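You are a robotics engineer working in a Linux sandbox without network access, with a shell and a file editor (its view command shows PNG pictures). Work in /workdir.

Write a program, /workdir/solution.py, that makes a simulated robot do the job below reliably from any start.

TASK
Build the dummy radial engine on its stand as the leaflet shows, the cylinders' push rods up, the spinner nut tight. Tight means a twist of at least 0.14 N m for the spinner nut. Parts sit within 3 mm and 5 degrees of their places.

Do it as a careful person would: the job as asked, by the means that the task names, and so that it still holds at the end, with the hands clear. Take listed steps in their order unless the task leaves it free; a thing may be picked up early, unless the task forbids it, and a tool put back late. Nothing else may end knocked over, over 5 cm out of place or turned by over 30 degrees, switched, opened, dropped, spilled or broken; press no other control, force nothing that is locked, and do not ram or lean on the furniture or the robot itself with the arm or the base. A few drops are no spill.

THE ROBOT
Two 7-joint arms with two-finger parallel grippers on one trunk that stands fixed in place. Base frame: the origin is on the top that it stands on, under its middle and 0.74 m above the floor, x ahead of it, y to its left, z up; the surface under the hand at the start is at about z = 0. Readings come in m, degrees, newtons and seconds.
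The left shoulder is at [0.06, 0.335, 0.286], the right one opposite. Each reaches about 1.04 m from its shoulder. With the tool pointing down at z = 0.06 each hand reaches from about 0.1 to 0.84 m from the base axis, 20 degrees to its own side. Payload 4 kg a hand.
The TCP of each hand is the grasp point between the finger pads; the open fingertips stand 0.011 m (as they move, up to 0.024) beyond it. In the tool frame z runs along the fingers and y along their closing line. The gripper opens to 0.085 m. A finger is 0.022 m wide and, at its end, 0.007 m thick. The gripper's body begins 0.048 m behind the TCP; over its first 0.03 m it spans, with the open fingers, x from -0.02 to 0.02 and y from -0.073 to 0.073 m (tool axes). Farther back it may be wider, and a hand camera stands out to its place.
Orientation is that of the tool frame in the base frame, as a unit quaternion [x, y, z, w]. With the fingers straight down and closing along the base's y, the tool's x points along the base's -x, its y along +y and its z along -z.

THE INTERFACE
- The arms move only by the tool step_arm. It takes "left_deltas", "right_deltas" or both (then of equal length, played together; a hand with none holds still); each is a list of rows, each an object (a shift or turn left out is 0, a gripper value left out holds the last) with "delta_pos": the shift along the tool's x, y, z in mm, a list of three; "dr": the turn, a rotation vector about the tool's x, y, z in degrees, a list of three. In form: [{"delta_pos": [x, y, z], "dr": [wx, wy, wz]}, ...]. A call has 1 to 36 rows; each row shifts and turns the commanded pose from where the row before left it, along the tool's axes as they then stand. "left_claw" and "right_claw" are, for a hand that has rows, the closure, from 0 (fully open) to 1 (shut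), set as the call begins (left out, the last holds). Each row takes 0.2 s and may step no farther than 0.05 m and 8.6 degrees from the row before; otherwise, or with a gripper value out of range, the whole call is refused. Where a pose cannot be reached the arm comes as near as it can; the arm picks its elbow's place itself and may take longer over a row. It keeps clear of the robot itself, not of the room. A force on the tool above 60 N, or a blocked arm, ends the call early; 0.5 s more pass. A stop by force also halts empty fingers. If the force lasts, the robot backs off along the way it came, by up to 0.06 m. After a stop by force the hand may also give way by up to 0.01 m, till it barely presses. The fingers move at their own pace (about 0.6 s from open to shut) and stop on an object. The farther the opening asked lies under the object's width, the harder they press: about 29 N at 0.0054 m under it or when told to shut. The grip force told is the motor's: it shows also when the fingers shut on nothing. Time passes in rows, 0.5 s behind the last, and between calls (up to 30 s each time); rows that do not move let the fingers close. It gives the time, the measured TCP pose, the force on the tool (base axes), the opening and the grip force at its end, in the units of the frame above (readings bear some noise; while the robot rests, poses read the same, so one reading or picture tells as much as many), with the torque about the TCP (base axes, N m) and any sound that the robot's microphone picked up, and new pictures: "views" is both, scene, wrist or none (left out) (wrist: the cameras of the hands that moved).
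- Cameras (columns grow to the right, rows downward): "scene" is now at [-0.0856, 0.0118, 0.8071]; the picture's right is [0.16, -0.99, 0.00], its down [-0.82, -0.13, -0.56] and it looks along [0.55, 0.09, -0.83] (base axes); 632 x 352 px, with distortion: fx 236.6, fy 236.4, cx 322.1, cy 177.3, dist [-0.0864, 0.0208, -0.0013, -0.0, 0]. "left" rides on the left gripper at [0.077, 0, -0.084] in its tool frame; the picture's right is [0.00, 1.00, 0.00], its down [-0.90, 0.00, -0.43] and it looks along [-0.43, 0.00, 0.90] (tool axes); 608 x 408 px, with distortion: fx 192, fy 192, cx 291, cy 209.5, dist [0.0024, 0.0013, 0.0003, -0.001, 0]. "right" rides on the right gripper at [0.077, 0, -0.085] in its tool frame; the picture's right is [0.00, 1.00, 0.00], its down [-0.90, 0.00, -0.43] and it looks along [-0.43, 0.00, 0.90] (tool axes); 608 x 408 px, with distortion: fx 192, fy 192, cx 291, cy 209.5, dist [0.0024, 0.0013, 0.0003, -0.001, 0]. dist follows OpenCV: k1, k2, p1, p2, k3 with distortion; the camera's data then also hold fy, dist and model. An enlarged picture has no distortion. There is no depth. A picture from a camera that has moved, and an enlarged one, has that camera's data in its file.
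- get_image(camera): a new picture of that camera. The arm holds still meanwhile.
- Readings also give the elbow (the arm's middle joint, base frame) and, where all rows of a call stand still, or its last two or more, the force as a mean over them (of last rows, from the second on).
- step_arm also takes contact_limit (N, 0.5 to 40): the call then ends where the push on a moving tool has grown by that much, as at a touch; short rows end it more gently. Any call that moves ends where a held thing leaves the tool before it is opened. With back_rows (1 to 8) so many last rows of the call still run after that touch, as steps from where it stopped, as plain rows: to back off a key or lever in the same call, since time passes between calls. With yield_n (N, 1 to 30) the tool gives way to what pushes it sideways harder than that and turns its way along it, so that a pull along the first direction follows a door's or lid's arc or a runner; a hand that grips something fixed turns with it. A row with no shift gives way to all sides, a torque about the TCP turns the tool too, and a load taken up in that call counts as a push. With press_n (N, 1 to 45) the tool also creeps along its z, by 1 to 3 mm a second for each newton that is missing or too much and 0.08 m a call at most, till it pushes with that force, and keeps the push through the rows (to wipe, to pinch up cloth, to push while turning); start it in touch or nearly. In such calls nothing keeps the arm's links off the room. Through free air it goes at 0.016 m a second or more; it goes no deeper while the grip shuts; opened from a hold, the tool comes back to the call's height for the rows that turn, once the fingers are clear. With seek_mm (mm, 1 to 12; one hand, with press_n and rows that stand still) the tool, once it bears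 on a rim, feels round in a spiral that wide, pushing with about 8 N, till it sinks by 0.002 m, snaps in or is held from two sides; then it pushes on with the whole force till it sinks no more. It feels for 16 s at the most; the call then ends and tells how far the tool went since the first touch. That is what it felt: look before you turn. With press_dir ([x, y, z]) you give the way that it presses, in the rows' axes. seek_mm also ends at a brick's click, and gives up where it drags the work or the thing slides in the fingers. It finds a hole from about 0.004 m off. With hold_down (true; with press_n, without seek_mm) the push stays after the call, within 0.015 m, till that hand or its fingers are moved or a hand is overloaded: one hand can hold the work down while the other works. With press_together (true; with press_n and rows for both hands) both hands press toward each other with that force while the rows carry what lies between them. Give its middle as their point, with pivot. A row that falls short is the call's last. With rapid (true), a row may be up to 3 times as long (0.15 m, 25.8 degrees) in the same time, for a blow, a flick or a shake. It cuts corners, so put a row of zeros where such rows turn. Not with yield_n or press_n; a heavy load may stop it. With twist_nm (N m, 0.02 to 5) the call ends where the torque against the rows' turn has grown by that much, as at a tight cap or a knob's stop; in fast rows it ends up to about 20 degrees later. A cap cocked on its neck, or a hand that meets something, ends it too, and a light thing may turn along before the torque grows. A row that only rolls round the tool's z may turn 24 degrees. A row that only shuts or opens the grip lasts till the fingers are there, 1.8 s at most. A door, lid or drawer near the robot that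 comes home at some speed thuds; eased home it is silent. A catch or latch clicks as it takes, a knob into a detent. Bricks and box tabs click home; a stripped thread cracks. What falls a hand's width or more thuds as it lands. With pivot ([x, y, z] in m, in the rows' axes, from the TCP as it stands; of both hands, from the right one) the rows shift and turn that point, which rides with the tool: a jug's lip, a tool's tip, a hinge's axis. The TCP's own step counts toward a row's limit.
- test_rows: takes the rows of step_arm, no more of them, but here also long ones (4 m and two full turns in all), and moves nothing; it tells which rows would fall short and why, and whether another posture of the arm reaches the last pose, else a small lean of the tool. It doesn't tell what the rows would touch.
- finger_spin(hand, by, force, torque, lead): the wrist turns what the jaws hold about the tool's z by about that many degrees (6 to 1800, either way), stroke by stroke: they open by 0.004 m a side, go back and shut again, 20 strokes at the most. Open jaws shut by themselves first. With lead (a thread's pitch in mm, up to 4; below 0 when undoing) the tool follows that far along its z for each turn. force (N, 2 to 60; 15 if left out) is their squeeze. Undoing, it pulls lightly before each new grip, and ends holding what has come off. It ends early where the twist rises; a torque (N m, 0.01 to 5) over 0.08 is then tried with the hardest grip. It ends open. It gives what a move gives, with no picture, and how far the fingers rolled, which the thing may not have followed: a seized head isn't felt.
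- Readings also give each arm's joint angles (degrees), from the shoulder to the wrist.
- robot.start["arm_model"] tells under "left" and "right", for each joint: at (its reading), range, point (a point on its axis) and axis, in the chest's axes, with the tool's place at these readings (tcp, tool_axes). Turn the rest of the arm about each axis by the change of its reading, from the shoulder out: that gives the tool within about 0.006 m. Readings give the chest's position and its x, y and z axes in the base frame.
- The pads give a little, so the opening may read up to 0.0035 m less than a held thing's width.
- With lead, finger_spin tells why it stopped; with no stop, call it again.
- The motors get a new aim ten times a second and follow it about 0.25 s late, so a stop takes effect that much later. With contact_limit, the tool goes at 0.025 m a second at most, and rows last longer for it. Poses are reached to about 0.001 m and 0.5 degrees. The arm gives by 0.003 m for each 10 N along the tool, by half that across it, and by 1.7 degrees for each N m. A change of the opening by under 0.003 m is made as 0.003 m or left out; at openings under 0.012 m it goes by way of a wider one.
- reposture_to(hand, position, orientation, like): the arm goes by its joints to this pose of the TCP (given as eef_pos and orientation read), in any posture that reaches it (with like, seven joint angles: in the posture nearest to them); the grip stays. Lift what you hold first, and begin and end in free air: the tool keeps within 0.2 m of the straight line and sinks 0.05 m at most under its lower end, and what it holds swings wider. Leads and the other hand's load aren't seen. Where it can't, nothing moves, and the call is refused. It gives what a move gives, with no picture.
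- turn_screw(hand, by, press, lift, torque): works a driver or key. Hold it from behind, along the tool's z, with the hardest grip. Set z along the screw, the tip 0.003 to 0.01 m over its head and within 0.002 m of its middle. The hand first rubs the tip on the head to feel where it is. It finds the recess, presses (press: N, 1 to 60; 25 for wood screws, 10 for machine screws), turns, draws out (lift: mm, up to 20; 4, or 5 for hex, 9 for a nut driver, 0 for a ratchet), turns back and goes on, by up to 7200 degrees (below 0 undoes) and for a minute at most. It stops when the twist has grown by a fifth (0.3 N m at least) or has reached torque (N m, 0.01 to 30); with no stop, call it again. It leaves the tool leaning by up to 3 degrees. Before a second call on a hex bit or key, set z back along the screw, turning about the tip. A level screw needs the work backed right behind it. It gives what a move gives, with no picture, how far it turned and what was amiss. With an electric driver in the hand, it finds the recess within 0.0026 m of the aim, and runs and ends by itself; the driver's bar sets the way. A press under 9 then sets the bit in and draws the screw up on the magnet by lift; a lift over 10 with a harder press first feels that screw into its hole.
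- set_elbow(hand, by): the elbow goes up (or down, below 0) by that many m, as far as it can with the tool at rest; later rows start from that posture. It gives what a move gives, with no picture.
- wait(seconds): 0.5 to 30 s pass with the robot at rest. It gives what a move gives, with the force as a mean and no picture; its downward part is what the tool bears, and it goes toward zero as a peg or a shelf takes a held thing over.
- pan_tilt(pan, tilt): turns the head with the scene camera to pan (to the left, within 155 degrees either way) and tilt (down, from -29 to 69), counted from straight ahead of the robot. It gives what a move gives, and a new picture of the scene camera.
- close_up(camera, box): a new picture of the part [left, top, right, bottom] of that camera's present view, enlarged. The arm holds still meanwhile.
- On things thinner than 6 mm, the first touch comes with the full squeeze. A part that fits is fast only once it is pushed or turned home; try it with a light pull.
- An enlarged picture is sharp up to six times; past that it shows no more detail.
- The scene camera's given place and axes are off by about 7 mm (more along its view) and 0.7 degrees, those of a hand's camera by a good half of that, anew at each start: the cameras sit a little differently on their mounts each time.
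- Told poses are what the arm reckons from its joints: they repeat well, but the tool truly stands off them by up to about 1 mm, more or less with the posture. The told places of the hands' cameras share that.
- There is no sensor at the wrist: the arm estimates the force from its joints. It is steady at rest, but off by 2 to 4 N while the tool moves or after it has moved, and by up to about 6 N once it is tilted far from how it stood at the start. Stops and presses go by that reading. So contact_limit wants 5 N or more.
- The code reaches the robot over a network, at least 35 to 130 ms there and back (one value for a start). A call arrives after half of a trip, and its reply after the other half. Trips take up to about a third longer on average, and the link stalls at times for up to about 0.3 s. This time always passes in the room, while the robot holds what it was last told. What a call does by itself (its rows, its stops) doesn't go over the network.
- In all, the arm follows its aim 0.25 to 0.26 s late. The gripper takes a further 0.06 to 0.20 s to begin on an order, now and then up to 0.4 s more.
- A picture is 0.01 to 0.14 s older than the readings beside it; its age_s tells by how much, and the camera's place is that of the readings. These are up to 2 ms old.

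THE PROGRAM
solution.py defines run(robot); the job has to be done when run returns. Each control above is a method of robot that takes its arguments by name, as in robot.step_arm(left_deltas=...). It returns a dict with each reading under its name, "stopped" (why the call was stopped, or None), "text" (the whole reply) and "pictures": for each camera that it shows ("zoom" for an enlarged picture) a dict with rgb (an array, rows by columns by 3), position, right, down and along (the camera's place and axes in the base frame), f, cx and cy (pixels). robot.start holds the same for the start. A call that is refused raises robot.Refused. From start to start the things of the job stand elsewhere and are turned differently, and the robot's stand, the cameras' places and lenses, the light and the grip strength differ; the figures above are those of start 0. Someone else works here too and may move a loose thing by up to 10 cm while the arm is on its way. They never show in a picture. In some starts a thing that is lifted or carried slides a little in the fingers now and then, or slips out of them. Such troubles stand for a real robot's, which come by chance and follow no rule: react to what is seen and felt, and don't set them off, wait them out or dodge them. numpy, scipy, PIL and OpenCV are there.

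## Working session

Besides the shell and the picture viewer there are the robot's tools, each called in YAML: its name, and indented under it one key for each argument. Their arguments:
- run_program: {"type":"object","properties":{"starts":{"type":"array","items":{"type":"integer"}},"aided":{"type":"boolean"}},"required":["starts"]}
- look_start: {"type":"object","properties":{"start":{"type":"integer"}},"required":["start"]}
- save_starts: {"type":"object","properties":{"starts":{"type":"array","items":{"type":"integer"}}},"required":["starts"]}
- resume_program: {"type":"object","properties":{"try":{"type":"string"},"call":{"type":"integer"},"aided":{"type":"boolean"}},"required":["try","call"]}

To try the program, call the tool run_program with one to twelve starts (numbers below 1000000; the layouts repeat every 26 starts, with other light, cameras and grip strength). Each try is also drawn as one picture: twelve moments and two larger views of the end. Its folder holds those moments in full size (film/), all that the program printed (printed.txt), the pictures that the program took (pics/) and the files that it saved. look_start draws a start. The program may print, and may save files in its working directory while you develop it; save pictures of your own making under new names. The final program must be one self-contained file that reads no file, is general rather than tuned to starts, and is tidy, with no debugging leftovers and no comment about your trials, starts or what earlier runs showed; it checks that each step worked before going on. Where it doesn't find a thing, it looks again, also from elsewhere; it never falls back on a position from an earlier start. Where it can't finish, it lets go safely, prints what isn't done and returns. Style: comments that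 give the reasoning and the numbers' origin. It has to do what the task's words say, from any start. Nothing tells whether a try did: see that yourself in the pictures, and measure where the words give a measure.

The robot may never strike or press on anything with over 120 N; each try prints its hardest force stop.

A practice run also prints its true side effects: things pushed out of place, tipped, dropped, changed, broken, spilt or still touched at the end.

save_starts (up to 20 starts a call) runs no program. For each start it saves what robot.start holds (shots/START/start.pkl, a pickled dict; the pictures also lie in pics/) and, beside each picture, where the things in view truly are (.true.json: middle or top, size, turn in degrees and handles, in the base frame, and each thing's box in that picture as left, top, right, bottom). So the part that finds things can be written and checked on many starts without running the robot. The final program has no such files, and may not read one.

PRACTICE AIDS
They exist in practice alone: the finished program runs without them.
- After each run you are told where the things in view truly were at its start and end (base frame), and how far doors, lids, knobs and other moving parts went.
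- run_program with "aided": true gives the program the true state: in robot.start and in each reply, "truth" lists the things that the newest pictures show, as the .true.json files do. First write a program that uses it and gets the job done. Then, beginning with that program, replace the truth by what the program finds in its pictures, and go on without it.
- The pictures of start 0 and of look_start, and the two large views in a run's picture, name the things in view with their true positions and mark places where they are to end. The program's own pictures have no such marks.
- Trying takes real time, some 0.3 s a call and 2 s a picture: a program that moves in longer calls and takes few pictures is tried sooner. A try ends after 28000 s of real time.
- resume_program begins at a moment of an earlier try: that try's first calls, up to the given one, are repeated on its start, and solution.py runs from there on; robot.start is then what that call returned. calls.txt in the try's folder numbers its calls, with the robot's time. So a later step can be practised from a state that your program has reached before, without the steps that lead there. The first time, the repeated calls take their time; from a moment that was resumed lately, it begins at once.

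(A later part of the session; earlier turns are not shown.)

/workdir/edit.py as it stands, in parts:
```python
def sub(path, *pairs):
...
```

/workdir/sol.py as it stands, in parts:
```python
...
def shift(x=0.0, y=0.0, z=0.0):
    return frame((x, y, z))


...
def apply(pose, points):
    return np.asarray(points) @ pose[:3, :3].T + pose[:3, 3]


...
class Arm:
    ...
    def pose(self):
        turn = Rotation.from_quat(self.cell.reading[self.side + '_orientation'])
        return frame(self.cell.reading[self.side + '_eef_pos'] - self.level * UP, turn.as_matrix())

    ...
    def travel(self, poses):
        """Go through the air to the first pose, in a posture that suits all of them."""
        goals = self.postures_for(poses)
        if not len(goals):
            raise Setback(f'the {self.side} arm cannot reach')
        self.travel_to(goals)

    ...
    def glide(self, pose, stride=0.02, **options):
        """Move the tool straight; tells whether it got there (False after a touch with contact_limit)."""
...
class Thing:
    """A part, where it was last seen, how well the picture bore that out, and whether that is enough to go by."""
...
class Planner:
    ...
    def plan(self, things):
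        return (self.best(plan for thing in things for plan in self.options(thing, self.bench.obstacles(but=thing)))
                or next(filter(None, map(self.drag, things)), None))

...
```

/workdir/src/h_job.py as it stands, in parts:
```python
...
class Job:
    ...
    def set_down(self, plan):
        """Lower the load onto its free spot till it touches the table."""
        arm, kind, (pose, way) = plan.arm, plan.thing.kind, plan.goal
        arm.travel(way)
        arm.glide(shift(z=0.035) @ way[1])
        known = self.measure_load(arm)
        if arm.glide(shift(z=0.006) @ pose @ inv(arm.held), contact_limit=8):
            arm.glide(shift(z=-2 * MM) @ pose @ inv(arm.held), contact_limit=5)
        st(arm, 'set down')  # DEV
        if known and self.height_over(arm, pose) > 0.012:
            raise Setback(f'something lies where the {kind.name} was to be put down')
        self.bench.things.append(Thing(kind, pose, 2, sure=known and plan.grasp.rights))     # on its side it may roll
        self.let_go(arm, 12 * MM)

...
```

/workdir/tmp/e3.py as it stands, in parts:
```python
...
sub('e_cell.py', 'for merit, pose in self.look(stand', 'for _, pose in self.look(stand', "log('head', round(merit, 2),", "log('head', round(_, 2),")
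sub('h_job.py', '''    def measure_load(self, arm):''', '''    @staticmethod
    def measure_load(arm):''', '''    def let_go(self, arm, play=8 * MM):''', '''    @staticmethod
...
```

View /workdir/tmp/m1.png

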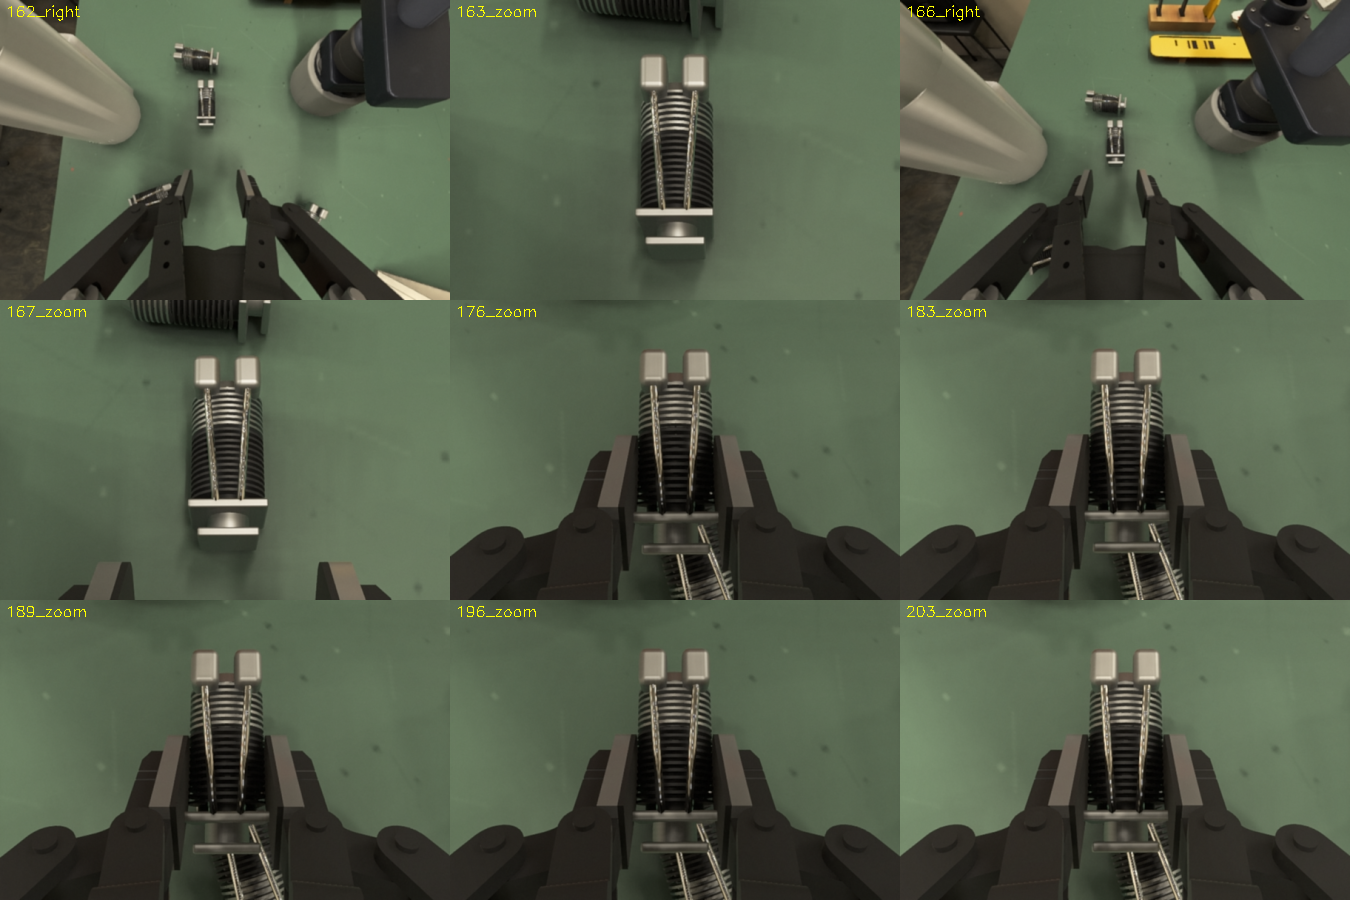

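View /workdir/tmp/m.png

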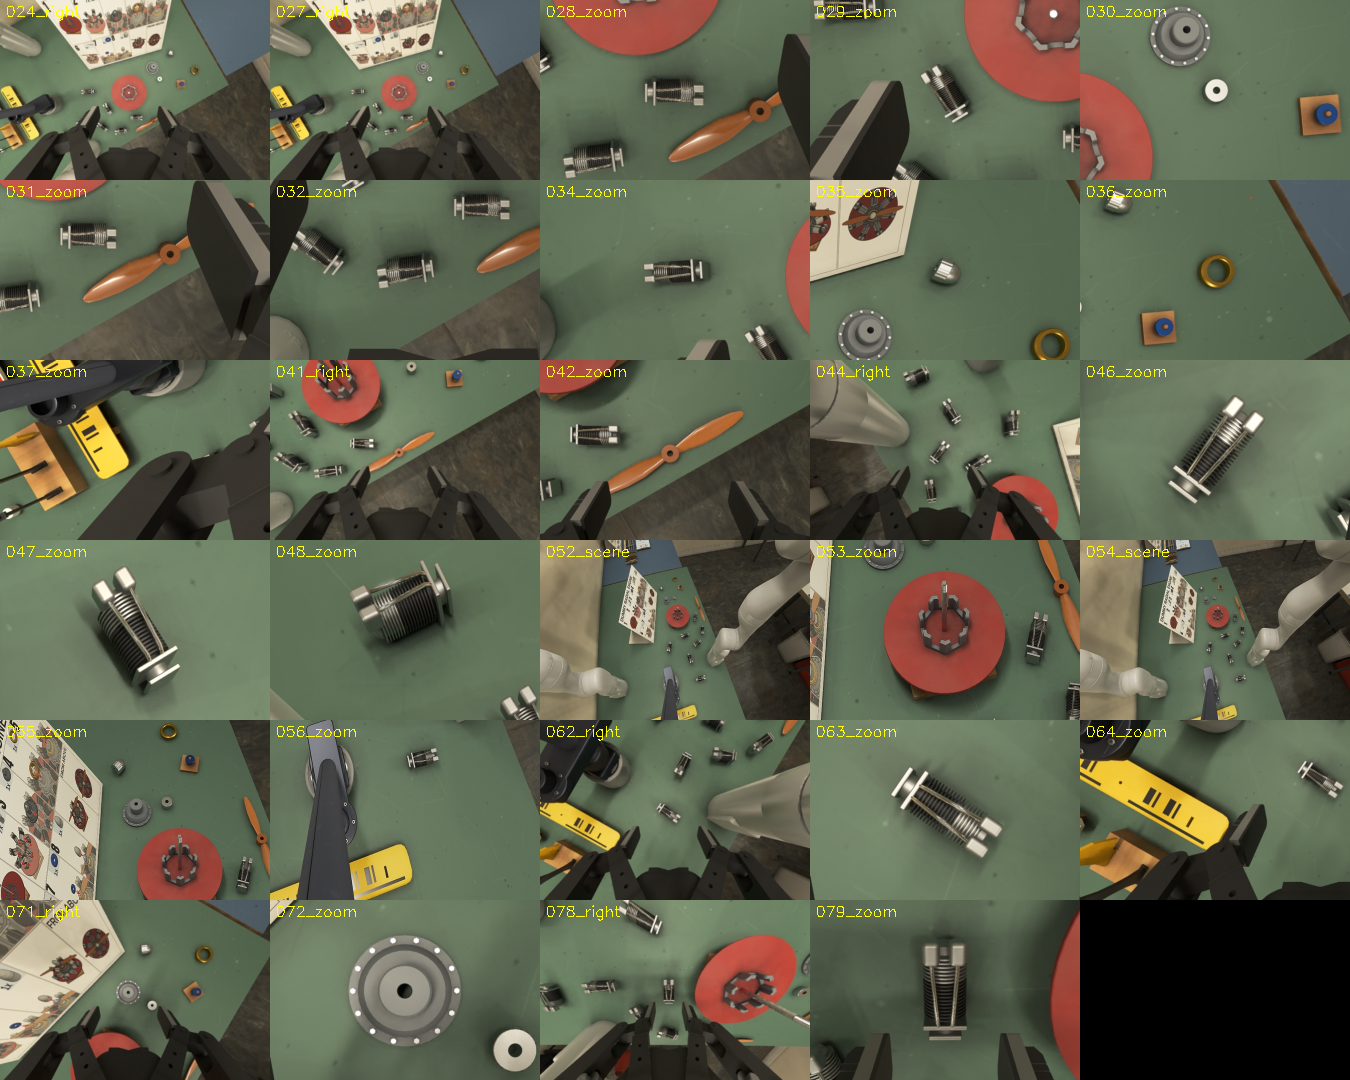

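```bash
cd /workdir && python - <<'E'
from edit import sub
sub('h_job.py', '''        arm, kind, (pose, way) = plan.arm, plan.thing.kind, plan.goal
        arm.travel(way)
        arm.glide(shift(z=0.035) @ way[1])
''', '''        arm, kind, (pose, way) = plan.arm, plan.thing.kind, plan.goal
        # Till the load is down the spot counts as taken, so that one which fails is not chosen again.
        self.bench.strangers.append((pose[:3, 3], apply(pose, kind.shape.cloud)))
        arm.travel(way)
        arm.glide(shift(z=0.035) @ way[1])
''', '''        self.bench.things.append(Thing(kind, pose, 2, sure=known and plan.grasp.rights))''',
'''        self.bench.strangers.pop()
        self.bench.things.append(Thing(kind, pose, 2, sure=known and plan.grasp.rights))''')
E
./build.sh; cat dev_common.py | head -120; cat lg.sh rs.sh
```

```text
# ---- DEV
import pickle, json
np.set_printoptions(suppress=True, linewidth=160)
COUNT = [0]
def show(view, items, tag, scale=2):
    im = cv2.resize(view.rgb[..., ::-1], None, fx=scale, fy=scale, interpolation=cv2.INTER_CUBIC)
    for k, (shape, pose) in enumerate(items):
        _, px, _ = view.expected_edges(shape, pose)
        for u, v in (px + 0.5) * scale - 0.5:
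            cv2.circle(im, (int(round(u * 16)), int(round(v * 16))), 14, [(0, 255, 255), (255, 0, 255), (255, 255, 0)][k % 3], -1, cv2.LINE_AA, 4)
    COUNT[0] += 1
    cv2.imwrite(f'v{COUNT[0]:03d}_{tag}.jpg', im)
def fmt(p):
    s = step_of(p); return f'[{(s[:3]/MM).round(2)} {(s[3:]/DEG).round(2)}]'
def st(arm, tag=''):
    r = arm.cell.reading
    log(f'{tag} z={arm.pose[2,3]/MM:.1f} off={fmt(inv(arm.aim)@arm.pose)} F={arm.force} w={arm.opening/MM:.1f} stop={r["stopped"]}')
def room1():
    return Room(shift(.4506, .2067, .043) @ about('z', -90), shift(.474, -.072, 0) @ about('z', 7) @ shift(y=.0965),
                about('z', 180), [(-1.2, -0.44), (0.3, 0.45)])
def log(*a): print(f'{NOW[0]:.0f}', *a, file=open('log.txt', 'a'))
NOW = [0]; TRUTH = []
MOUNT0 = frame((.077, 0, -.085), Rotation.from_matrix(np.array([[0, 1, 0], [-.9026, 0, -.4305], [-.4305, 0, .9026]]).T).as_matrix())
def log_bias(arm, view):
    T = view.tool
    open('bias.txt', 'a').write(f'{arm.side} {arm.aim[:3,3].round(3)} cam-aim {((T-arm.aim)[:3,3]/MM).round(2)} read-aim {((arm.pose-arm.aim)[:3,3]/MM).round(2)} rot {(step_of(inv(arm.aim)@T)[3:]/DEG).round(2)}\n')
NAMES = dict(zip(('finned cylinder', 'crankcase cover', 'ignition ring', 'drive hub', 'wooden propeller', 'propeller washer', 'spinner nut'), list(dict.fromkeys(STEPS))))
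def true_things(k):
    import glob
    T = {}
    for f in glob.glob(f'/workdir/shots/{k % 26}/pics/*.true.json'):
        for t in json.load(open(f))['things']: T[(t['name'], tuple(t['centre']))] = t
    out = []
    for t in T.values():
        kind = NAMES.get(t['name'])
        if kind:
            p = about('z', t['yaw']) @ kind.rests[0]
            out.append(Thing(kind, frame(np.r_[t['centre'][:2] - apply(p, kind.shape.middle)[:2], 0]) @ p))
    return out, [t for t in T.values() if t['name'] == 'leaflet'][0]

def keep(tag, name, view, pose, **more):
    COUNT[0] += 1
    pickle.dump(dict(tag=tag, name=name, png=cv2.imencode('.png', view.rgb)[1], f=view.f, centre=view.centre, pose=view.pose, tool=getattr(view, 'tool', None),
                     screens=[(s.solids, p) for s, p in view.screens], guess=pose, **more), open(f'k{COUNT[0]:03d}_{tag}.pkl', 'wb'))
def kept(path):
    d = pickle.load(open(path, 'rb')); P = d['pose']
    v = View(dict(rgb=cv2.imdecode(d['png'], 1), f=d['f'], cx=d['centre'][0], cy=d['centre'][1], position=P[:3, 3], right=P[:3, 0], down=P[:3, 1], along=P[:3, 2]))
    v.tool, v.screens = d['tool'], [(Shape(s), p) for s, p in d['screens']]
    d['kind'] = {k.name: k for k in STEPS}.get(d['name'])
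    return v, d
def resumed(robot, k):
    now = robot.start
    class Fake: start = {**pickle.load(open(f'/workdir/shots/{k}/start.pkl', 'rb')), **{a: b for a, b in now.items() if a != 'pictures'}}
    cell = Cell(Fake); cell.robot = robot
    return cell
def extra(r):
    return {k: v for k, v in r.items() if not k.startswith(('left_', 'right_', 'chest', 'head', 'text', 'pictures'))}
def six(a): return nudge(np.array(a) * np.repeat([MM, DEG], 3))
RIVALS = []

SHARES = []
def log_share(s): SHARES.append(float(round(s, 2)))
def log_bias(arm, view): pass
def truth_near(kind, p):
    c = [t for t in TRUTH if kind is None or NAMES.get(t['name']) is kind]
    if not c: return ''
    t = min(c, key=lambda t: norm(np.array(t['centre']) - p))
    return f"truth {t['name'][:8]} d={((p - t['centre']) / MM).round(1)} yaw {t['yaw']} tilt {t['tilt']}"
def log_survey(bench, view, open_table, queue):
    im = view.rgb[..., ::-1].copy(); im[~open_table] //= 2
    for t in bench.things:
        for u in view.expected_edges(t.kind.shape, t.pose)[1][::3]: cv2.circle(im, tuple(np.clip(u, -999, 999).round().astype(int)), 0, (255, 255, 0), -1)
    for p, s in queue: cv2.circle(im, tuple(view.project(p).round().astype(int)), int(s * view.scale(p) / 2) + 3, (0, 255, 255), 1)
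    COUNT[0] += 1; cv2.imwrite(f'v{COUNT[0]:03d}_survey.jpg', im); log('survey', COUNT[0], len(queue))
def log_found(view, blob, thing, hint=None):
    keep('found', thing.kind.name if thing else None, view, thing.pose if thing else None, blob=cv2.imencode('.png', blob.astype(np.uint8))[1], truth=list(TRUTH), hint=hint and (hint.kind.name, hint.pose, hint.sure))
    at = thing.middle if thing else view.on_level(np.argwhere(blob).mean(0)[::-1], .012)
    log('found', COUNT[0], thing and f'{thing.kind.name} yaw {heading(thing.pose[:3, 0]):.0f} up {thing.pose[2,2]:.2f} m {thing.merit:.2f}', at.round(3), RIVALS, truth_near(None, at))
def log_plan(p): log('PLAN', p.thing.kind.name, p.arm.side, p.thing.middle.round(3), *(('span', round(p.grasp.span/MM), 'leans', np.round(p.grasp.leans), 'open', round(p.opening/MM), 'cost', round(p.cost), 'fetch' * p.fetch, 'drawn' * (len(p.way) > 3)) if p.grasp else ('DRAG', (p.way[2] - p.way[1])[:2, 3].round(3))))
def log_held(arm, view, expected, pose, merit):
    keep('held', arm.load.name, view, expected, truth=list(TRUTH), fit=pose)
    log('held', COUNT[0], arm.load.name, round(merit, 2), fmt(inv(view.tool @ frame(arm.held[:3, 3])) @ pose @ frame(rotation=arm.held[:3, :3].T)), f'w={arm.opening/MM:.1f}', truth_near(arm.load, apply(pose, arm.load.shape.middle)))
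def log_fitted(view, part, pose, share):
    show(view, [(part.kind.shape, pose)], 'fitted', 1)
    log('FITTED', COUNT[0], part.kind.name, round(share, 2), fmt(inv(part.pose) @ pose), truth_near(part.kind, part.middle))
_call = Cell.call
def call(self, tool, **a):
    r = _call(self, tool, **a); NOW[0] = r.get('t', NOW[0])
    if NOW[0] > 2200: raise RuntimeError('dev cutoff')
    if r.get('truth') and r.get('pictures'): TRUTH[:] = r['truth']['things'] if isinstance(r['truth'], dict) else r['truth']
    if r.get('stopped') and 'contact_limit' not in a or 'sound' in r and r['sound']: log('!', tool, r.get('stopped'), r.get('sound'), [(a.aim[:3, 3].round(3), a.pose[:3, 3].round(3), round(a.opening, 3), a.load.name) for a in self.arms if a.load])
    return r
Cell.call = call
_print = print
def print(*a, **k):
    if 'file' not in k and 'NOW' in globals() and NOW[0]: log('PRINT', *a)
    _print(*a, **k)
# ---- snapshots
import sys, io
CALLS = [0]
_consts = lambda: {**{'K' + k.name: k for k in STEPS}, **{'S' + k.name: k.shape for k in STEPS}, 'PEG': PEG, 'STAND': STAND}
class _P(pickle.Pickler):
    def persistent_id(self, o):
        if o is ROBOT[0]: return 'robot'
        if isinstance(o, (Kind, Shape)): return next((n for n, v in _consts().items() if v is o), None)
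        if isinstance(o, (Job, Cell, Arm, Head, Bench, Planner, Room, Thing, Plan, Grasp, Chain)): return None
    def reducer_override(self, o):
        if isinstance(o, type) and o.__name__ in ('Job', 'Cell', 'Arm', 'Head', 'Bench', 'Planner', 'Room', 'Thing', 'Plan', 'Grasp', 'Chain', 'Shape'):
            return eval, ('__import__("builtins")._CLS["%s"]' % o.__name__,)
        return NotImplemented
class _U(pickle.Unpickler):
    def persistent_load(self, n): return ROBOT[0] if n == 'robot' else _consts()[n]
ROBOT = [object()]
def snapshot(job):
    ROBOT[0] = job.cell.robot
    try:
        with open(f's{CALLS[0]:03d}.pkl', 'wb') as f: _P(f).dump(job)
    except Exception as e: log('snapshot failed', repr(e))
def restore(path, robot=None):
#!/bin/bash
# lg.sh run from to
awk -v a=${2:-0} -v b=${3:-99999} '$1>=a && $1<=b' runs/$1/log.txt | sed -E "s/\('//g; s/', /:/g; s/\),//g; s/\)\]/]/; s/  +/ /g; s/stop=stopped in row.*/stop=touch/; s/truth //; s/\[ /[/g" | cut -c1-${W:-190}
#!/bin/bash
# rs.sh RUN call nsteps : build a resume hook
(echo; echo "SNAP='/workdir/runs/$1/s$(printf %03d $2).pkl'; NSTEPS=$3"; cat tmp/hr.py; [ -n "$4" ] && cat $4) > tmp/h.py; ./build.sh tmp/h.py
```

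run_program:
  starts: [358]
  aided: true

```text
start 358: the program ran to its end; ended at 919 s after 431 calls; force stops 0; side effects: none; picture: runs/045_start358/film.png
truly, at the start (base frame, m): finned cylinder middle [0.21, -0.041, 0.015], turned 153.0 degrees; finned cylinder middle [-0.027, -0.197, 0.015], turned -94.0 degrees; finned cylinder middle [0.255, -0.174, 0.015], turned 91.0 degrees; finned cylinder middle [0.103, -0.166, 0.015], turned -178.0 degrees; finned cylinder middle [0.255, -0.318, 0.015], turned 158.0 degrees; finned cylinder middle [0.367, -0.297, 0.015], turned -30.0 degrees; finned cylinder middle [0.179, -0.247, 0.015], turned 112.0 degrees; crankcase cover middle [0.584, -0.101, 0.015], turned -8.0 degrees; ignition ring middle [0.785, -0.233, 0.005], turned -127.0 degrees; drive hub middle [0.586, -0.176, 0.006], turned 65.0 degrees; wooden propeller middle [0.438, -0.365, 0.006], turned 0.0 degrees; propeller washer middle [0.677, -0.261, 0.016], turned -25.0 degrees; spinner nut middle [0.713, -0.085, 0.013], turned -46.0 degrees; leaflet middle [0.499, 0.109, 0.133], turned -14.0 degrees; washer peg middle [0.677, -0.261, 0.011], turned -25.0 degrees
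truly, at the end (base frame, m): finned cylinder middle [0.355, -0.121, 0.059], turned 142.0 degrees; finned cylinder middle [0.425, -0.209, 0.059], turned -64.0 degrees; finned cylinder middle [0.4, -0.099, 0.059], turned 90.0 degrees; finned cylinder middle [0.375, -0.21, 0.059], turned -116.0 degrees; finned cylinder middle [0.343, -0.17, 0.059], turned -167.0 degrees; finned cylinder middle [0.457, -0.17, 0.059], turned -13.0 degrees; finned cylinder middle [0.446, -0.121, 0.059], turned 38.0 degrees; crankcase cover middle [0.4, -0.157, 0.083], turned -8.0 degrees; ignition ring middle [0.4, -0.157, 0.087], turned -126.0 degrees; drive hub middle [0.4, -0.157, 0.104], turned 53.0 degrees; wooden propeller middle [0.4, -0.157, 0.116], turned -1.0 degrees; propeller washer middle [0.4, -0.157, 0.124], turned -22.0 degrees; spinner nut middle [0.4, -0.157, 0.143], turned -79.0 degrees
Setback: the fingers missed the spinner nut.
Setback: the spinner nut slipped out.
The engine is built and its nut is tight.
```

```bash
cd /workdir && W=170 ./lg.sh 045_start358 0 330 | grep -v -E "glide margin|shut|depth"; ls runs/045_start358 | head -80 | tr '\n' ' '
```

```text
3 leaflet 1.51
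48 calibrated right [0.95, 0.96, 0.9, 0.86, 0.94, 0.92] [-0.7 -0.55 0. ] [76.92 -0.05 -85.41] [[0.73 0.93 -5.88] [0.17 0.07 0. ]] [[400.2 -157.17 43.61] [-0.01 0. 89.97]]
53 leaflet 1.62 [[-0.48 -1.76 0. ] [0. 0. 2.]]
53 leaflet 1.7 [[4. -0. 0.] [0. 0. -1.4]]
55 survey 1 12
55 found 2 cylinder yaw -30 up 1.00 m 2.21 [0.367 -0.297 0.015] [cyl:3.11 spi:2.13 spi:1.95] finned c d=[-0.2 -0.4 0.4] yaw -30.0 tilt 0
55 found 3 cylinder yaw 91 up 1.00 m 2.11 [0.255 -0.174 0.015] [cyl:3.01 spi:2.04 spi:2.0] finned c d=[-0.2 -0.5 0.4] yaw 91.0 tilt 0
55 found 4 drive hub yaw 0 up 1.00 m 2.64 [0.585 -0.176 0.006] [dri:3.54 spi:2.49 spi:2.33] drive hu d=[-0.8 -0.2 0. ] yaw 65.0 tilt 0
55 found 5 cover yaw -0 up 1.00 m 2.39 [0.583 -0.101 0.015] [cov:3.29 cyl:1.43 spi:1.39] crankcas d=[-0.6 -0.4 -0. ] yaw -8.0 tilt 0
55 found 6 washer yaw -0 up 1.00 m 2.37 [0.677 -0.261 0.016] [was:3.07 was:1.79 pro:1.19] propelle d=[-0.3 0.1 -0. ] yaw -25.0 tilt 0
55 found 7 propeller yaw 1 up 1.00 m 1.58 [0.437 -0.365 0.006] [pro:2.44 cyl:1.52 cyl:1.38] wooden p d=[-0.7 -0.3 0. ] yaw 0.0 tilt 0
55 found 8 cylinder yaw 158 up 1.00 m 2.10 [0.254 -0.318 0.015] [cyl:3.0 spi:1.9 spi:1.81] finned c d=[-0.8 -0.2 0.4] yaw 158.0 tilt 0
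55 found 9 cylinder yaw 112 up 1.00 m 1.96 [0.179 -0.247 0.015] [cyl:2.86 cyl:2.45 cyl:2.37] finned c d=[-0.4 -0.2 0.4] yaw 112.0 tilt 0
55 found 10 cylinder yaw 149 up 1.00 m 1.81 [0.209 -0.042 0.015] [cyl:2.71 cyl:2.71 cyl:2.55] finned c d=[-0.9 -0.9 0.4] yaw 153.0 tilt 0
55 found 11 spinner nut yaw 138 up -0.00 m 2.23 [0.712 -0.085 0.013] [spi:3.13 spi:2.81 dri:2.49] spinner d=[-1.5 -0.2 0. ] yaw -46.0 tilt 90
55 found 12 ignition ring yaw -0 up 1.00 m 2.40 [0.784 -0.233 0.005] [ign:3.3] ignition d=[-1.3 0.4 -0. ] yaw -127.0 tilt 0
55 found 13 None [-0.176 -0.069 0.012] [] finned c d=[-148.8 127.7 -3. ] yaw -94.0 tilt 0
74 survey 14 1
74 found 15 propeller yaw -0 up 1.00 m 2.39 [0.437 -0.365 0.006] [pro:3.29 pro:3.29 cyl:1.68] wooden p d=[-0.5 -0.1 -0. ] yaw 0.0 tilt 0
79 survey 16 3
79 found 17 cylinder yaw 112 up 1.00 m 2.04 [0.179 -0.247 0.015] [cyl:2.94 cyl:2.94 spi:2.1] finned c d=[-0.2 0.1 0.4] yaw 112.0 tilt 0
79 found 18 cylinder yaw -178 up 1.00 m 1.95 [0.103 -0.166 0.015] [cyl:2.85 cyl:2.29 cyl:2.28] finned c d=[-0.5 0.1 0.4] yaw -178.0 tilt 0
79 found 19 cylinder yaw -98 up 1.00 m 1.65 [-0.025 -0.197 0.015] [cyl:2.55 cyl:2.41 cyl:2.01] finned c d=[2.3 -0.3 0.4] yaw -94.0 tilt 0
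86 survey 20 1
86 found 21 cylinder yaw 150 up 1.00 m 1.66 [0.209 -0.042 0.015] [cyl:2.56 cyl:2.53 cyl:2.34] finned c d=[-1. -1.1 0.4] yaw 153.0 tilt 0
97 head 0.61 [-1.8 -0.2 0. ]
97 survey 22 1
97 found 23 None [-0.169 -0.099 0.012] [ign:1.02] finned c d=[-141.6 98.4 -3. ] yaw -94.0 tilt 0
112 survey 24 2
112 found 25 cylinder yaw -99 up 1.00 m 1.60 [-0.026 -0.197 0.015] [cyl:2.5 cyl:2.4 cyl:2.28] finned c d=[1. -0.1 0.4] yaw -94.0 tilt 0
112 found 26 None [-0.175 -0.03 0.012] [ign:0.95] long win d=[-6.5 -73.3 -5. ] yaw 0.0 tilt 0
112 PLAN cylinder right [0.209 -0.042 0.015] span 26 leans [-0.] open 42 cost 20 
126 survey 27 1
126 found 28 cylinder yaw 153 up 1.00 m 2.46 [0.209 -0.041 0.015] [cyl:3.51 cyl:2.94 spi:2.24] finned c d=[-0.8 0.2 0.4] yaw 153.0 tilt 0
138 held 29 cylinder 1.39 [[-0.11 0.1 -0.18] [0.02 -0.02 0.22]] w=25.6 finned c d=[-0.2 -0.2 -0.2] yaw 141.0 tilt 0
147 FITTED 30 cylinder 0.89 [[0.24 0.07 -0.17] [0.43 -0.31 -0.25]] finned c d=[-0.6 0.4 0.3] yaw 142.0 tilt 0
148 PLAN cylinder right [0.255 -0.174 0.015] span 26 leans [-0.] open 42 cost 26 
158 survey 31 1
158 found 32 cylinder yaw 92 up 1.00 m 2.40 [0.255 -0.174 0.015] [cyl:3.45 cyl:3.12 spi:2.1] finned c d=[-0.3 -0.2 0.4] yaw 91.0 tilt 0
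172 held 33 cylinder 1.45 [[0.17 0.15 -0.11] [0. -0.03 -0.05]] w=26.0 finned c d=[0.5 0.3 0. ] yaw 91.0 tilt 0
181 FITTED 34 cylinder 0.79 [[-0.05 0.09 0.17] [0.46 -0.2 0.09]] finned c d=[0.2 0.4 0.3] yaw 90.0 tilt 0
183 PLAN cylinder right [0.254 -0.318 0.015] span 26 leans [15.] open 42 cost 29 
194 survey 35 1
194 found 36 cylinder yaw 157 up 1.00 m 2.34 [0.255 -0.317 0.015] [cyl:3.39 cyl:3.08 spi:1.86] finned c d=[-0. 0.6 0.4] yaw 158.0 tilt 0
208 held 37 cylinder 1.29 [[0.92 0.15 0.11] [0.06 0.07 -0.32]] w=26.0 finned c d=[-0.5 0.2 -0.2] yaw -167.0 tilt 0
217 FITTED 38 cylinder 0.82 [[-0.16 -0.14 -0.06] [0.11 -0.11 -0.24]] finned c d=[0.1 -0.2 0.3] yaw -167.0 tilt 0
218 PLAN cylinder right [0.367 -0.297 0.015] span 26 leans [-0.] open 42 cost 42 
233 survey 39 1
233 found 40 cylinder yaw -30 up 1.00 m 2.47 [0.367 -0.297 0.015] [cyl:3.52 cyl:3.16 spi:2.18] finned c d=[0. 0.2 0.4] yaw -30.0 tilt 0
248 held 41 cylinder 1.44 [[-0.06 0.08 -0.16] [0. 0.03 -0.03]] w=26.0 finned c d=[0.1 0.2 -0.2] yaw -13.0 tilt 0
258 FITTED 42 cylinder 0.88 [[-0.24 -0.1 0.05] [-0.23 -0.37 0.38]] finned c d=[0.3 -0.2 0.3] yaw -13.0 tilt 0
259 PLAN cylinder right [0.103 -0.166 0.015] span 26 leans [30.] open 42 cost 108 fetch 
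276 survey 43 1
276 found 44 cylinder yaw -178 up 1.00 m 2.28 [0.102 -0.166 0.015] [cyl:3.33 cyl:3.05 spi:2.07] finned c d=[-0.8 0.4 0.4] yaw -178.0 tilt 0
288 held 45 cylinder 1.11 [[-0.89 0.03 1.01] [-0.02 -0.07 0.04]] w=25.6 finned c d=[-1.2 -0.3 1. ] yaw -133.0 tilt 4
292 set down z=34.9 off=[[0. 0. 0.] [0. -0. 0.]] F=[-0.3 -0.7 1.7] w=25.6 stop=touch
294 PLAN cylinder right [0.24 -0.06 0.015] span 26 leans [0.] open 42 cost 13 
299 survey 46 1
299 found 47 cylinder yaw -133 up 1.00 m 2.39 [0.241 -0.06 0.015] [cyl:3.44 cyl:3.1 spi:2.06] finned c d=[-0.3 -0.1 0.4] yaw -133.0 tilt 0
314 held 48 cylinder 1.3 [[-0.33 0.33 -0.34] [0.03 -0.07 -0.32]] w=25.6 finned c d=[-0.4 0.8 0.2] yaw -116.0 tilt 1
323 FITTED 49 cylinder 0.81 [[0.24 -0.43 0.11] [-0.29 -0.39 0.58]] finned c d=[-0.2 0.1 0.3] yaw -116.0 tilt 0
325 PLAN cylinder right [0.179 -0.247 0.015] span 26 leans [45.] open 42 cost 119 fetch 
calls.txt film film.png k002_found.pkl k003_found.pkl k004_found.pkl k005_found.pkl k006_found.pkl k007_found.pkl k008_found.pkl k009_found.pkl k010_found.pkl k011_found.pkl k012_found.pkl k013_found.pkl k015_found.pkl k017_found.pkl k018_found.pkl k019_found.pkl k021_found.pkl k023_found.pkl k025_found.pkl k026_found.pkl k028_found.pkl k029_held.pkl k032_found.pkl k033_held.pkl k036_found.pkl k037_held.pkl k040_found.pkl k041_held.pkl k044_found.pkl k045_held.pkl k047_found.pkl k048_held.pkl k051_found.pkl k052_held.pkl k054_found.pkl k055_held.pkl k058_found.pkl k059_held.pkl k061_found.pkl k062_held.pkl k065_found.pkl k066_found.pkl k067_held.pkl k070_found.pkl k071_held.pkl k074_found.pkl k075_held.pkl k078_found.pkl k079_held.pkl k082_found.pkl k083_held.pkl k086_found.pkl k089_found.pkl k091_found.pkl k093_found.pkl k095_found.pkl k096_held.pkl log.txt pics printed.txt s053.pkl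 s075.pkl s099.pkl s123.pkl s148.pkl s165.pkl s187.pkl s203.pkl s226.pkl s244.pkl s267.pkl s288.pkl s306.pkl s328.pkl s349.pkl s368.pkl s375.pkl 
```

```bash
cd /workdir && cat src/c_view.py; cat runs/044_start358/pics/078_right.json; sed -n 120,200p dev_common.py
```

```text
# ---------------------------------------------------------------- pictures

TABLE_TINT = np.array([-0.29, -0.22])       # the green top's log(R/G), log(B/G) in white light


def matrix_of(picture):
    return np.array([[picture['f'], 0, picture['cx']], [0, picture['f'], picture['cy']], [0, 0, 1]])


class View:
    """One picture, free of distortion, with its camera's pose (x right, y down, z along)."""

    def __init__(self, picture, offset=np.zeros(3), correction=np.eye(4)):
        self.rgb, self.f = np.ascontiguousarray(picture['rgb']), picture['f']
        self.centre = np.array([picture['cx'], picture['cy']])
        if picture.get('dist') is not None:
            self.rgb = cv2.undistort(self.rgb, matrix_of(picture), np.asarray(picture['dist'], float))
        axes = np.column_stack([picture['right'], picture['down'], picture['along']])
        self.told = frame(picture['position'], Rotation.from_matrix(axes).as_matrix())
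        self.pose = frame(offset) @ self.told @ correction
        self.size = np.array(self.rgb.shape[1::-1])
        self.screens = []           # (shape, pose) of things that may stand in front of others
        self.tool = None            # the pose of the hand that carries the camera

    @property
    def eye(self):
        return self.pose[:3, 3]

    def project(self, points):
        local = apply(inv(self.pose), points)
        return local[..., :2] / np.maximum(local[..., 2:], 0.01) * self.f + self.centre

    def on_level(self, pixels, height):
        """Where the pixels' rays meet a level plane."""
        flat = (np.asarray(pixels, float) - self.centre) / self.f
        rays = np.concatenate([flat, np.ones_like(flat[..., :1])], -1) @ self.pose[:3, :3].T
        return self.eye + rays * (height - self.eye[2]) / np.minimum(rays[..., 2:], -1e-3)

    def scale(self, point):
        """Pixels per m at a point."""
        return self.f / max(apply(inv(self.pose), point)[2], 0.01)

    def shows(self, points, margin=0):
        pixels = self.project(points)
        return ((pixels >= margin) & (pixels <= self.size - 1 - margin)).all(-1)

    def frames(self, place, size):
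        """Whether a thing of this size is wholly in the picture."""
        return self.shows(place, (size / 2 + 5 * MM) * self.scale(place))

    def sample(self, image, points):
        """An image's values where points appear; 0 outside the picture."""
        u, v = np.moveaxis(np.clip(self.project(points).round(), 0, self.size - 1).astype(int), -1, 0)
        return image[v, u] * self.shows(points)

    def blank(self):
        return np.zeros(self.rgb.shape[:2], np.uint8)

    def hulls(self, clouds):
        """The mask of the convex hulls of some sets of points, cut off 10 mm in front of the camera."""
        mask = self.blank()
        for points in clouds:
            depth = apply(inv(self.pose), points)[:, 2] - 0.01
            front, rear = depth > 0, depth <= 0
            share = depth[front, None, None] / (depth[front, None, None] - depth[rear, None])
            cuts = points[front, None] + share * (points[rear] - points[front, None])
            if front.any():
                pixels = self.project(np.vstack([points[front], cuts.reshape(-1, 3)]))
                cv2.fillConvexPoly(mask, cv2.convexHull(np.clip(pixels, -30000, 30000).round().astype(np.int32)), 1)
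        return mask

    def silhouette(self, shape, pose):
        return self.hulls(apply(pose, solid) for solid in shape.solids)

    def standing_out(self, shape, pose):
        """Where a shape differs from the table. Polished faces that throw the line of sight downward mirror it."""
        if not shape.polished:
            return self.silhouette(shape, pose)
        hull, sight = shape.hulls[0], apply(pose, shape.middle) - self.eye
        normals = hull.equations[:, :3] @ pose[:3, :3].T
        rise = (sight[2] - 2 * (normals @ sight) * normals[:, 2]) / norm(sight)
        bright = (normals @ sight < 0) & (rise > -0.2)         # what is flatter passes over the table's edge
        return self.hulls([apply(pose, hull.points[hull.simplices[bright].ravel()])] if bright.any() else [])

    def balls(self, centres, radii):
        """The mask of spheres, each drawn as the hull of points on it."""
        ball = lathe((0, -1), (0.7, -0.7), (1, 0), (0.7, 0.7), (0, 1), sides=12) / MM
        return self.hulls(centre + radius * ball for centre, radius in zip(centres, radii)
                          if apply(inv(self.pose), centre)[2] > radius + 0.01)

    # ---- colours

    @cached_property
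    def colours(self):
        """Masks by colour. Tints are taken against the table's, which cancels the light's cast."""
        logs = np.log(cv2.GaussianBlur(self.rgb.astype(np.float32), (0, 0), 1.2) + 4)
        tint = logs[..., ::2] - logs[..., 1:2]
        # A cast trades red for blue; whatever it is, the green top has less of the two together than all else.
        table, table_tint = (tint.sum(2) < -0.25) & (np.ptp(tint, axis=2) < 0.5), TABLE_TINT
        for spread in (0.12, 0.08, 0.15):
            if table.mean() > 0.03:
                table_tint = np.median(tint[table], axis=0)
            table = norm(tint - table_tint, axis=2) < spread
        red, blue = np.moveaxis(tint - table_tint + TABLE_TINT, 2, 0)
        if table.any():                     # shadows keep 0.35 of the table's light, fins less
            light = logs[..., 1] - np.median(logs[..., 1][table])
            table &= (light > np.log(0.35)) & (light < np.log(2))
        return {'table': table,
                'grey': ~table & (np.abs(red) < 0.3) & (blue > -0.4) & (blue < 0.3),
                'gold': (blue < -0.75) & (blue < -0.55 - 0.75 * red),
                'wood': (red > 0.2) & (blue < -0.2) & (blue < 0.05 - 0.55 * red) & (blue > -0.55 - 0.75 * red),
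                'blue': (blue > 0.35) & (red < -0.3),
                'red': (red > 0.5) & (blue > -0.35)}

    # ---- edges

    @cached_property
    def soft(self):
        """Smoothed, with the darks lifted so that edges in shadow count as well."""
        return cv2.GaussianBlur(np.sqrt(self.rgb.astype(np.float32) * 255), (0, 0), 1.0)

    def expected_edges(self, shape, pose):
        """A shape's visible edge points, their pixels and the edges' normals in the picture."""
        points, tangents = shape.edges_seen(apply(inv(pose), self.eye))
        for screen, where in self.screens:
            free = ~screen.hides(apply(inv(where), self.eye), apply(inv(where) @ pose, points))
            points, tangents = points[free], tangents[free]
        pixels = self.project(apply(pose, points))
        along = self.project(apply(pose, points + 0.1 * MM * tangents)) - pixels
        return points, pixels, along[:, ::-1] * [-1, 1] / (norm(along, axis=1)[:, None] + 1e-12)

    def nearest_edges(self, pixels, normals, reach):
        """How far along each normal the likeliest edge lies (pixels; nan where there is none)."""
        steps = np.arange(-reach - 1, reach + 1.01, 0.5)
        line = pixels[:, None] + normals[:, None] * steps[:, None]
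        aside = normals[:, None, ::-1] * [1, -1]
        profile = sum(cv2.remap(self.soft, (line + k * aside).astype(np.float32), None, cv2.INTER_LINEAR,
                                borderMode=cv2.BORDER_REPLICATE) for k in (-2, 0, 2)) / 3
        slope = norm(profile[:, 2:] - profile[:, :-2], axis=2)
        before, here, after, steps = slope[:, :-2], slope[:, 1:-1], slope[:, 2:], steps[2:-2]
        peaks = (here >= before) & (here > after) & (here > 2)      # grain stays under 2 levels a pixel
        merit = peaks * np.sqrt(here) * np.exp(-(steps / reach) ** 2)
        best = np.arange(len(merit)), merit.argmax(1)
        fine = 0.25 * (before - after)[best] / np.minimum((before - 2 * here + after)[best], -1e-6)
        return np.where(merit[best] > 0, steps[best[1]] + fine, np.nan)

    def refine(self, shape, pose, leeway, axes=np.eye(4), reaches=(6, 4, 3, 3)):
        """Pull a shape's pose onto the picture's edges; also gives the share of edges that agree.

        leeway: how far it may be off along the x, y, z of axes (mm) and about them (degrees).
        """
        leeway = np.maximum(leeway, 1e-4) * np.repeat([MM, DEG], 3)
        pivot = frame(apply(pose, shape.middle), axes[:3, :3])
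        local, step, share = inv(pivot) @ pose, np.zeros(6), 0.0
        for reach in reaches:
            points, pixels, normals = self.expected_edges(shape, pivot @ nudge(step) @ local)
            inside = ((pixels > 2) & (pixels < self.size - 3)).all(1)
            if inside.sum() < 20:
                return pose, 0.0
            points, pixels, normals = apply(local, points[inside]), pixels[inside], normals[inside]
            gap = np.nan_to_num(self.nearest_edges(pixels, normals, reach), nan=1e3)
            slopes = np.column_stack([
                ((self.project(apply(pivot @ nudge(step + 1e-6 * unit), points)) - pixels) * normals).sum(1)
                for unit in np.eye(6)]) / 1e-6
            change = np.zeros(6)
            for _ in range(4):      # neighbouring points err alike, so each counts for a ninth
                weights = 1 / (1 + ((gap - slopes @ change) / max(1, reach / 3)) ** 2) ** 2 / 9
                change = np.linalg.solve(slopes.T @ (slopes * weights[:, None]) + np.diag(leeway ** -2),
                                         slopes.T @ (weights * gap) - step / leeway ** 2)
            step += change
            share = np.mean(np.abs(gap - slopes @ change) < 1.5)
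        return pivot @ nudge(step) @ local, share

    def patch(self, point, radius):
        """The part of the picture around a point, at 0.7 mm a pixel or coarser, which is enough for searching."""
        pixel, half = self.project(point), radius * self.scale(point)
        low = np.clip(pixel - half, 0, self.size - 16).astype(int)
        high = np.clip(pixel + half, low + 16, self.size).astype(int)
        factor = min(1.0, 1 / (0.7 * MM * self.scale(point)))
        patch = View.__new__(View)
        patch.cut = lambda image: cv2.resize(image[low[1]:high[1], low[0]:high[0]], None, fx=factor, fy=factor,
                                             interpolation=cv2.INTER_AREA)
        patch.rgb, patch.f = patch.cut(self.rgb), self.f * factor
        patch.centre = (self.centre - low + 0.5) * factor - 0.5
        patch.pose, patch.screens, patch.size = self.pose, self.screens, np.array(patch.rgb.shape[1::-1])
        return patch

    @cached_property
    def edge_maps(self):
        """For eight directions of the normal: how well each pixel passes for such an edge."""
        dx, dy = (cv2.Sobel(self.soft, cv2.CV_32F, k, 1 - k) / 8 for k in (1, 0))
        whole = (dx ** 2 + dy ** 2).sum(2) + 1e-6
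        maps = []
        for a in np.arange(8) * np.pi / 8:
            across = ((dx * np.cos(a) + dy * np.sin(a)) ** 2).sum(2)
            maps.append((across / whole) ** 2 * np.sqrt(whole) / (np.sqrt(whole) + 6))
        return np.array(maps, np.float32)

    def search(self, shape, poses, reach, mask=None, keep=3):
        """Slide each pose level by up to reach; the best few as (merit, pose), best first.

        The merit is the edges' mean response and, with a mask, how much more of the silhouette
        it fills than of a band around it.
        """
        middle = apply(poses[0], shape.middle)
        patch = self.patch(middle, 1.3 * (shape.radius + reach) + 5 * MM)
        span = int(reach * patch.scale(middle)) + 1
        band = max(2, int(3 * MM * patch.scale(middle)))
        maps = np.pad(patch.edge_maps, ((0, 0), (span, span), (span, span)))
        windows = np.lib.stride_tricks.sliding_window_view(maps, (2 * span + 1,) * 2, axis=(1, 2))
        if mask is not None:
            mask = np.pad(patch.cut(mask.astype(np.float32)), span)
        found = []
        for pose in poses:
            _, pixels, normals = patch.expected_edges(shape, pose)
            inside = ((pixels >= 0) & (pixels <= patch.size - 1)).all(1)
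            if inside.sum() < max(20, len(inside) / 3):
                continue
            some = np.flatnonzero(inside)[::max(1, inside.sum() // 150)]
            u, v = pixels[some].round().astype(int).T
            bins = np.round(np.arctan2(normals[some, 1], normals[some, 0]) * 8 / np.pi).astype(int) % 8
            merit = windows[bins, v, u].mean(0)
            if mask is not None and (body := patch.standing_out(shape, pose)).any():
                grown = cv2.dilate(body, np.ones((2 * band + 1,) * 2, np.uint8))
                x, y, w, h = cv2.boundingRect(grown)
                weights = body / body.sum() - (grown - body) / max(1, (grown - body).sum())
                merit = merit + cv2.matchTemplate(mask[y:y + h + 2 * span, x:x + w + 2 * span],
                                                  weights[y:y + h, x:x + w].astype(np.float32), cv2.TM_CCORR)
            row, column = np.unravel_index(merit.argmax(), merit.shape)
            middle = apply(pose, shape.middle)
            moved = patch.on_level(patch.project(middle) + [column - span, row - span], middle[2])
            found.append((float(merit.max()), frame(moved - middle) @ pose))
        return sorted(found, key=lambda item: -item[0])[:keep]
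{"position": [0.2541, -0.0923, 0.194], "right": [0.9998, 0.0176, 0.0021], "down": [0.0149, -0.9008, 0.434], "along": [0.0095, -0.4339, -0.9009], "f": 192.0, "cx": 291.0, "cy": 209.5, "fy": 192.0, "dist": [0.0024, 0.0013, 0.0003, -0.001, 0], "model": "radial", "age_s": 0.033}def restore(path, robot=None):
    import builtins
    builtins._CLS = globals()
    class Dead: Refused = ValueError
    ROBOT[0] = robot or Dead
    job = _U(open(path, 'rb')).load()
    NOW[0] = job.cell.reading['t']
    if robot: job.cell.reading.update({a: b for a, b in robot.start.items() if a != 'arm_model'})
    return job
_call2 = Cell.call
def call2(self, tool, **a):
    try: r = _call2(self, tool, **a)
    except Setback:
        if tool == 'reposture_to': log('REFUSED', a['hand'], self.reading[a['hand'] + '_joint angles'], np.round(a['like'], 1).tolist(), 'other', self.reading[{'left': 'right', 'right': 'left'}[a['hand']] + '_joint angles'])
        raise
    CALLS[0] += 1
    return r
Cell.call = call2
```

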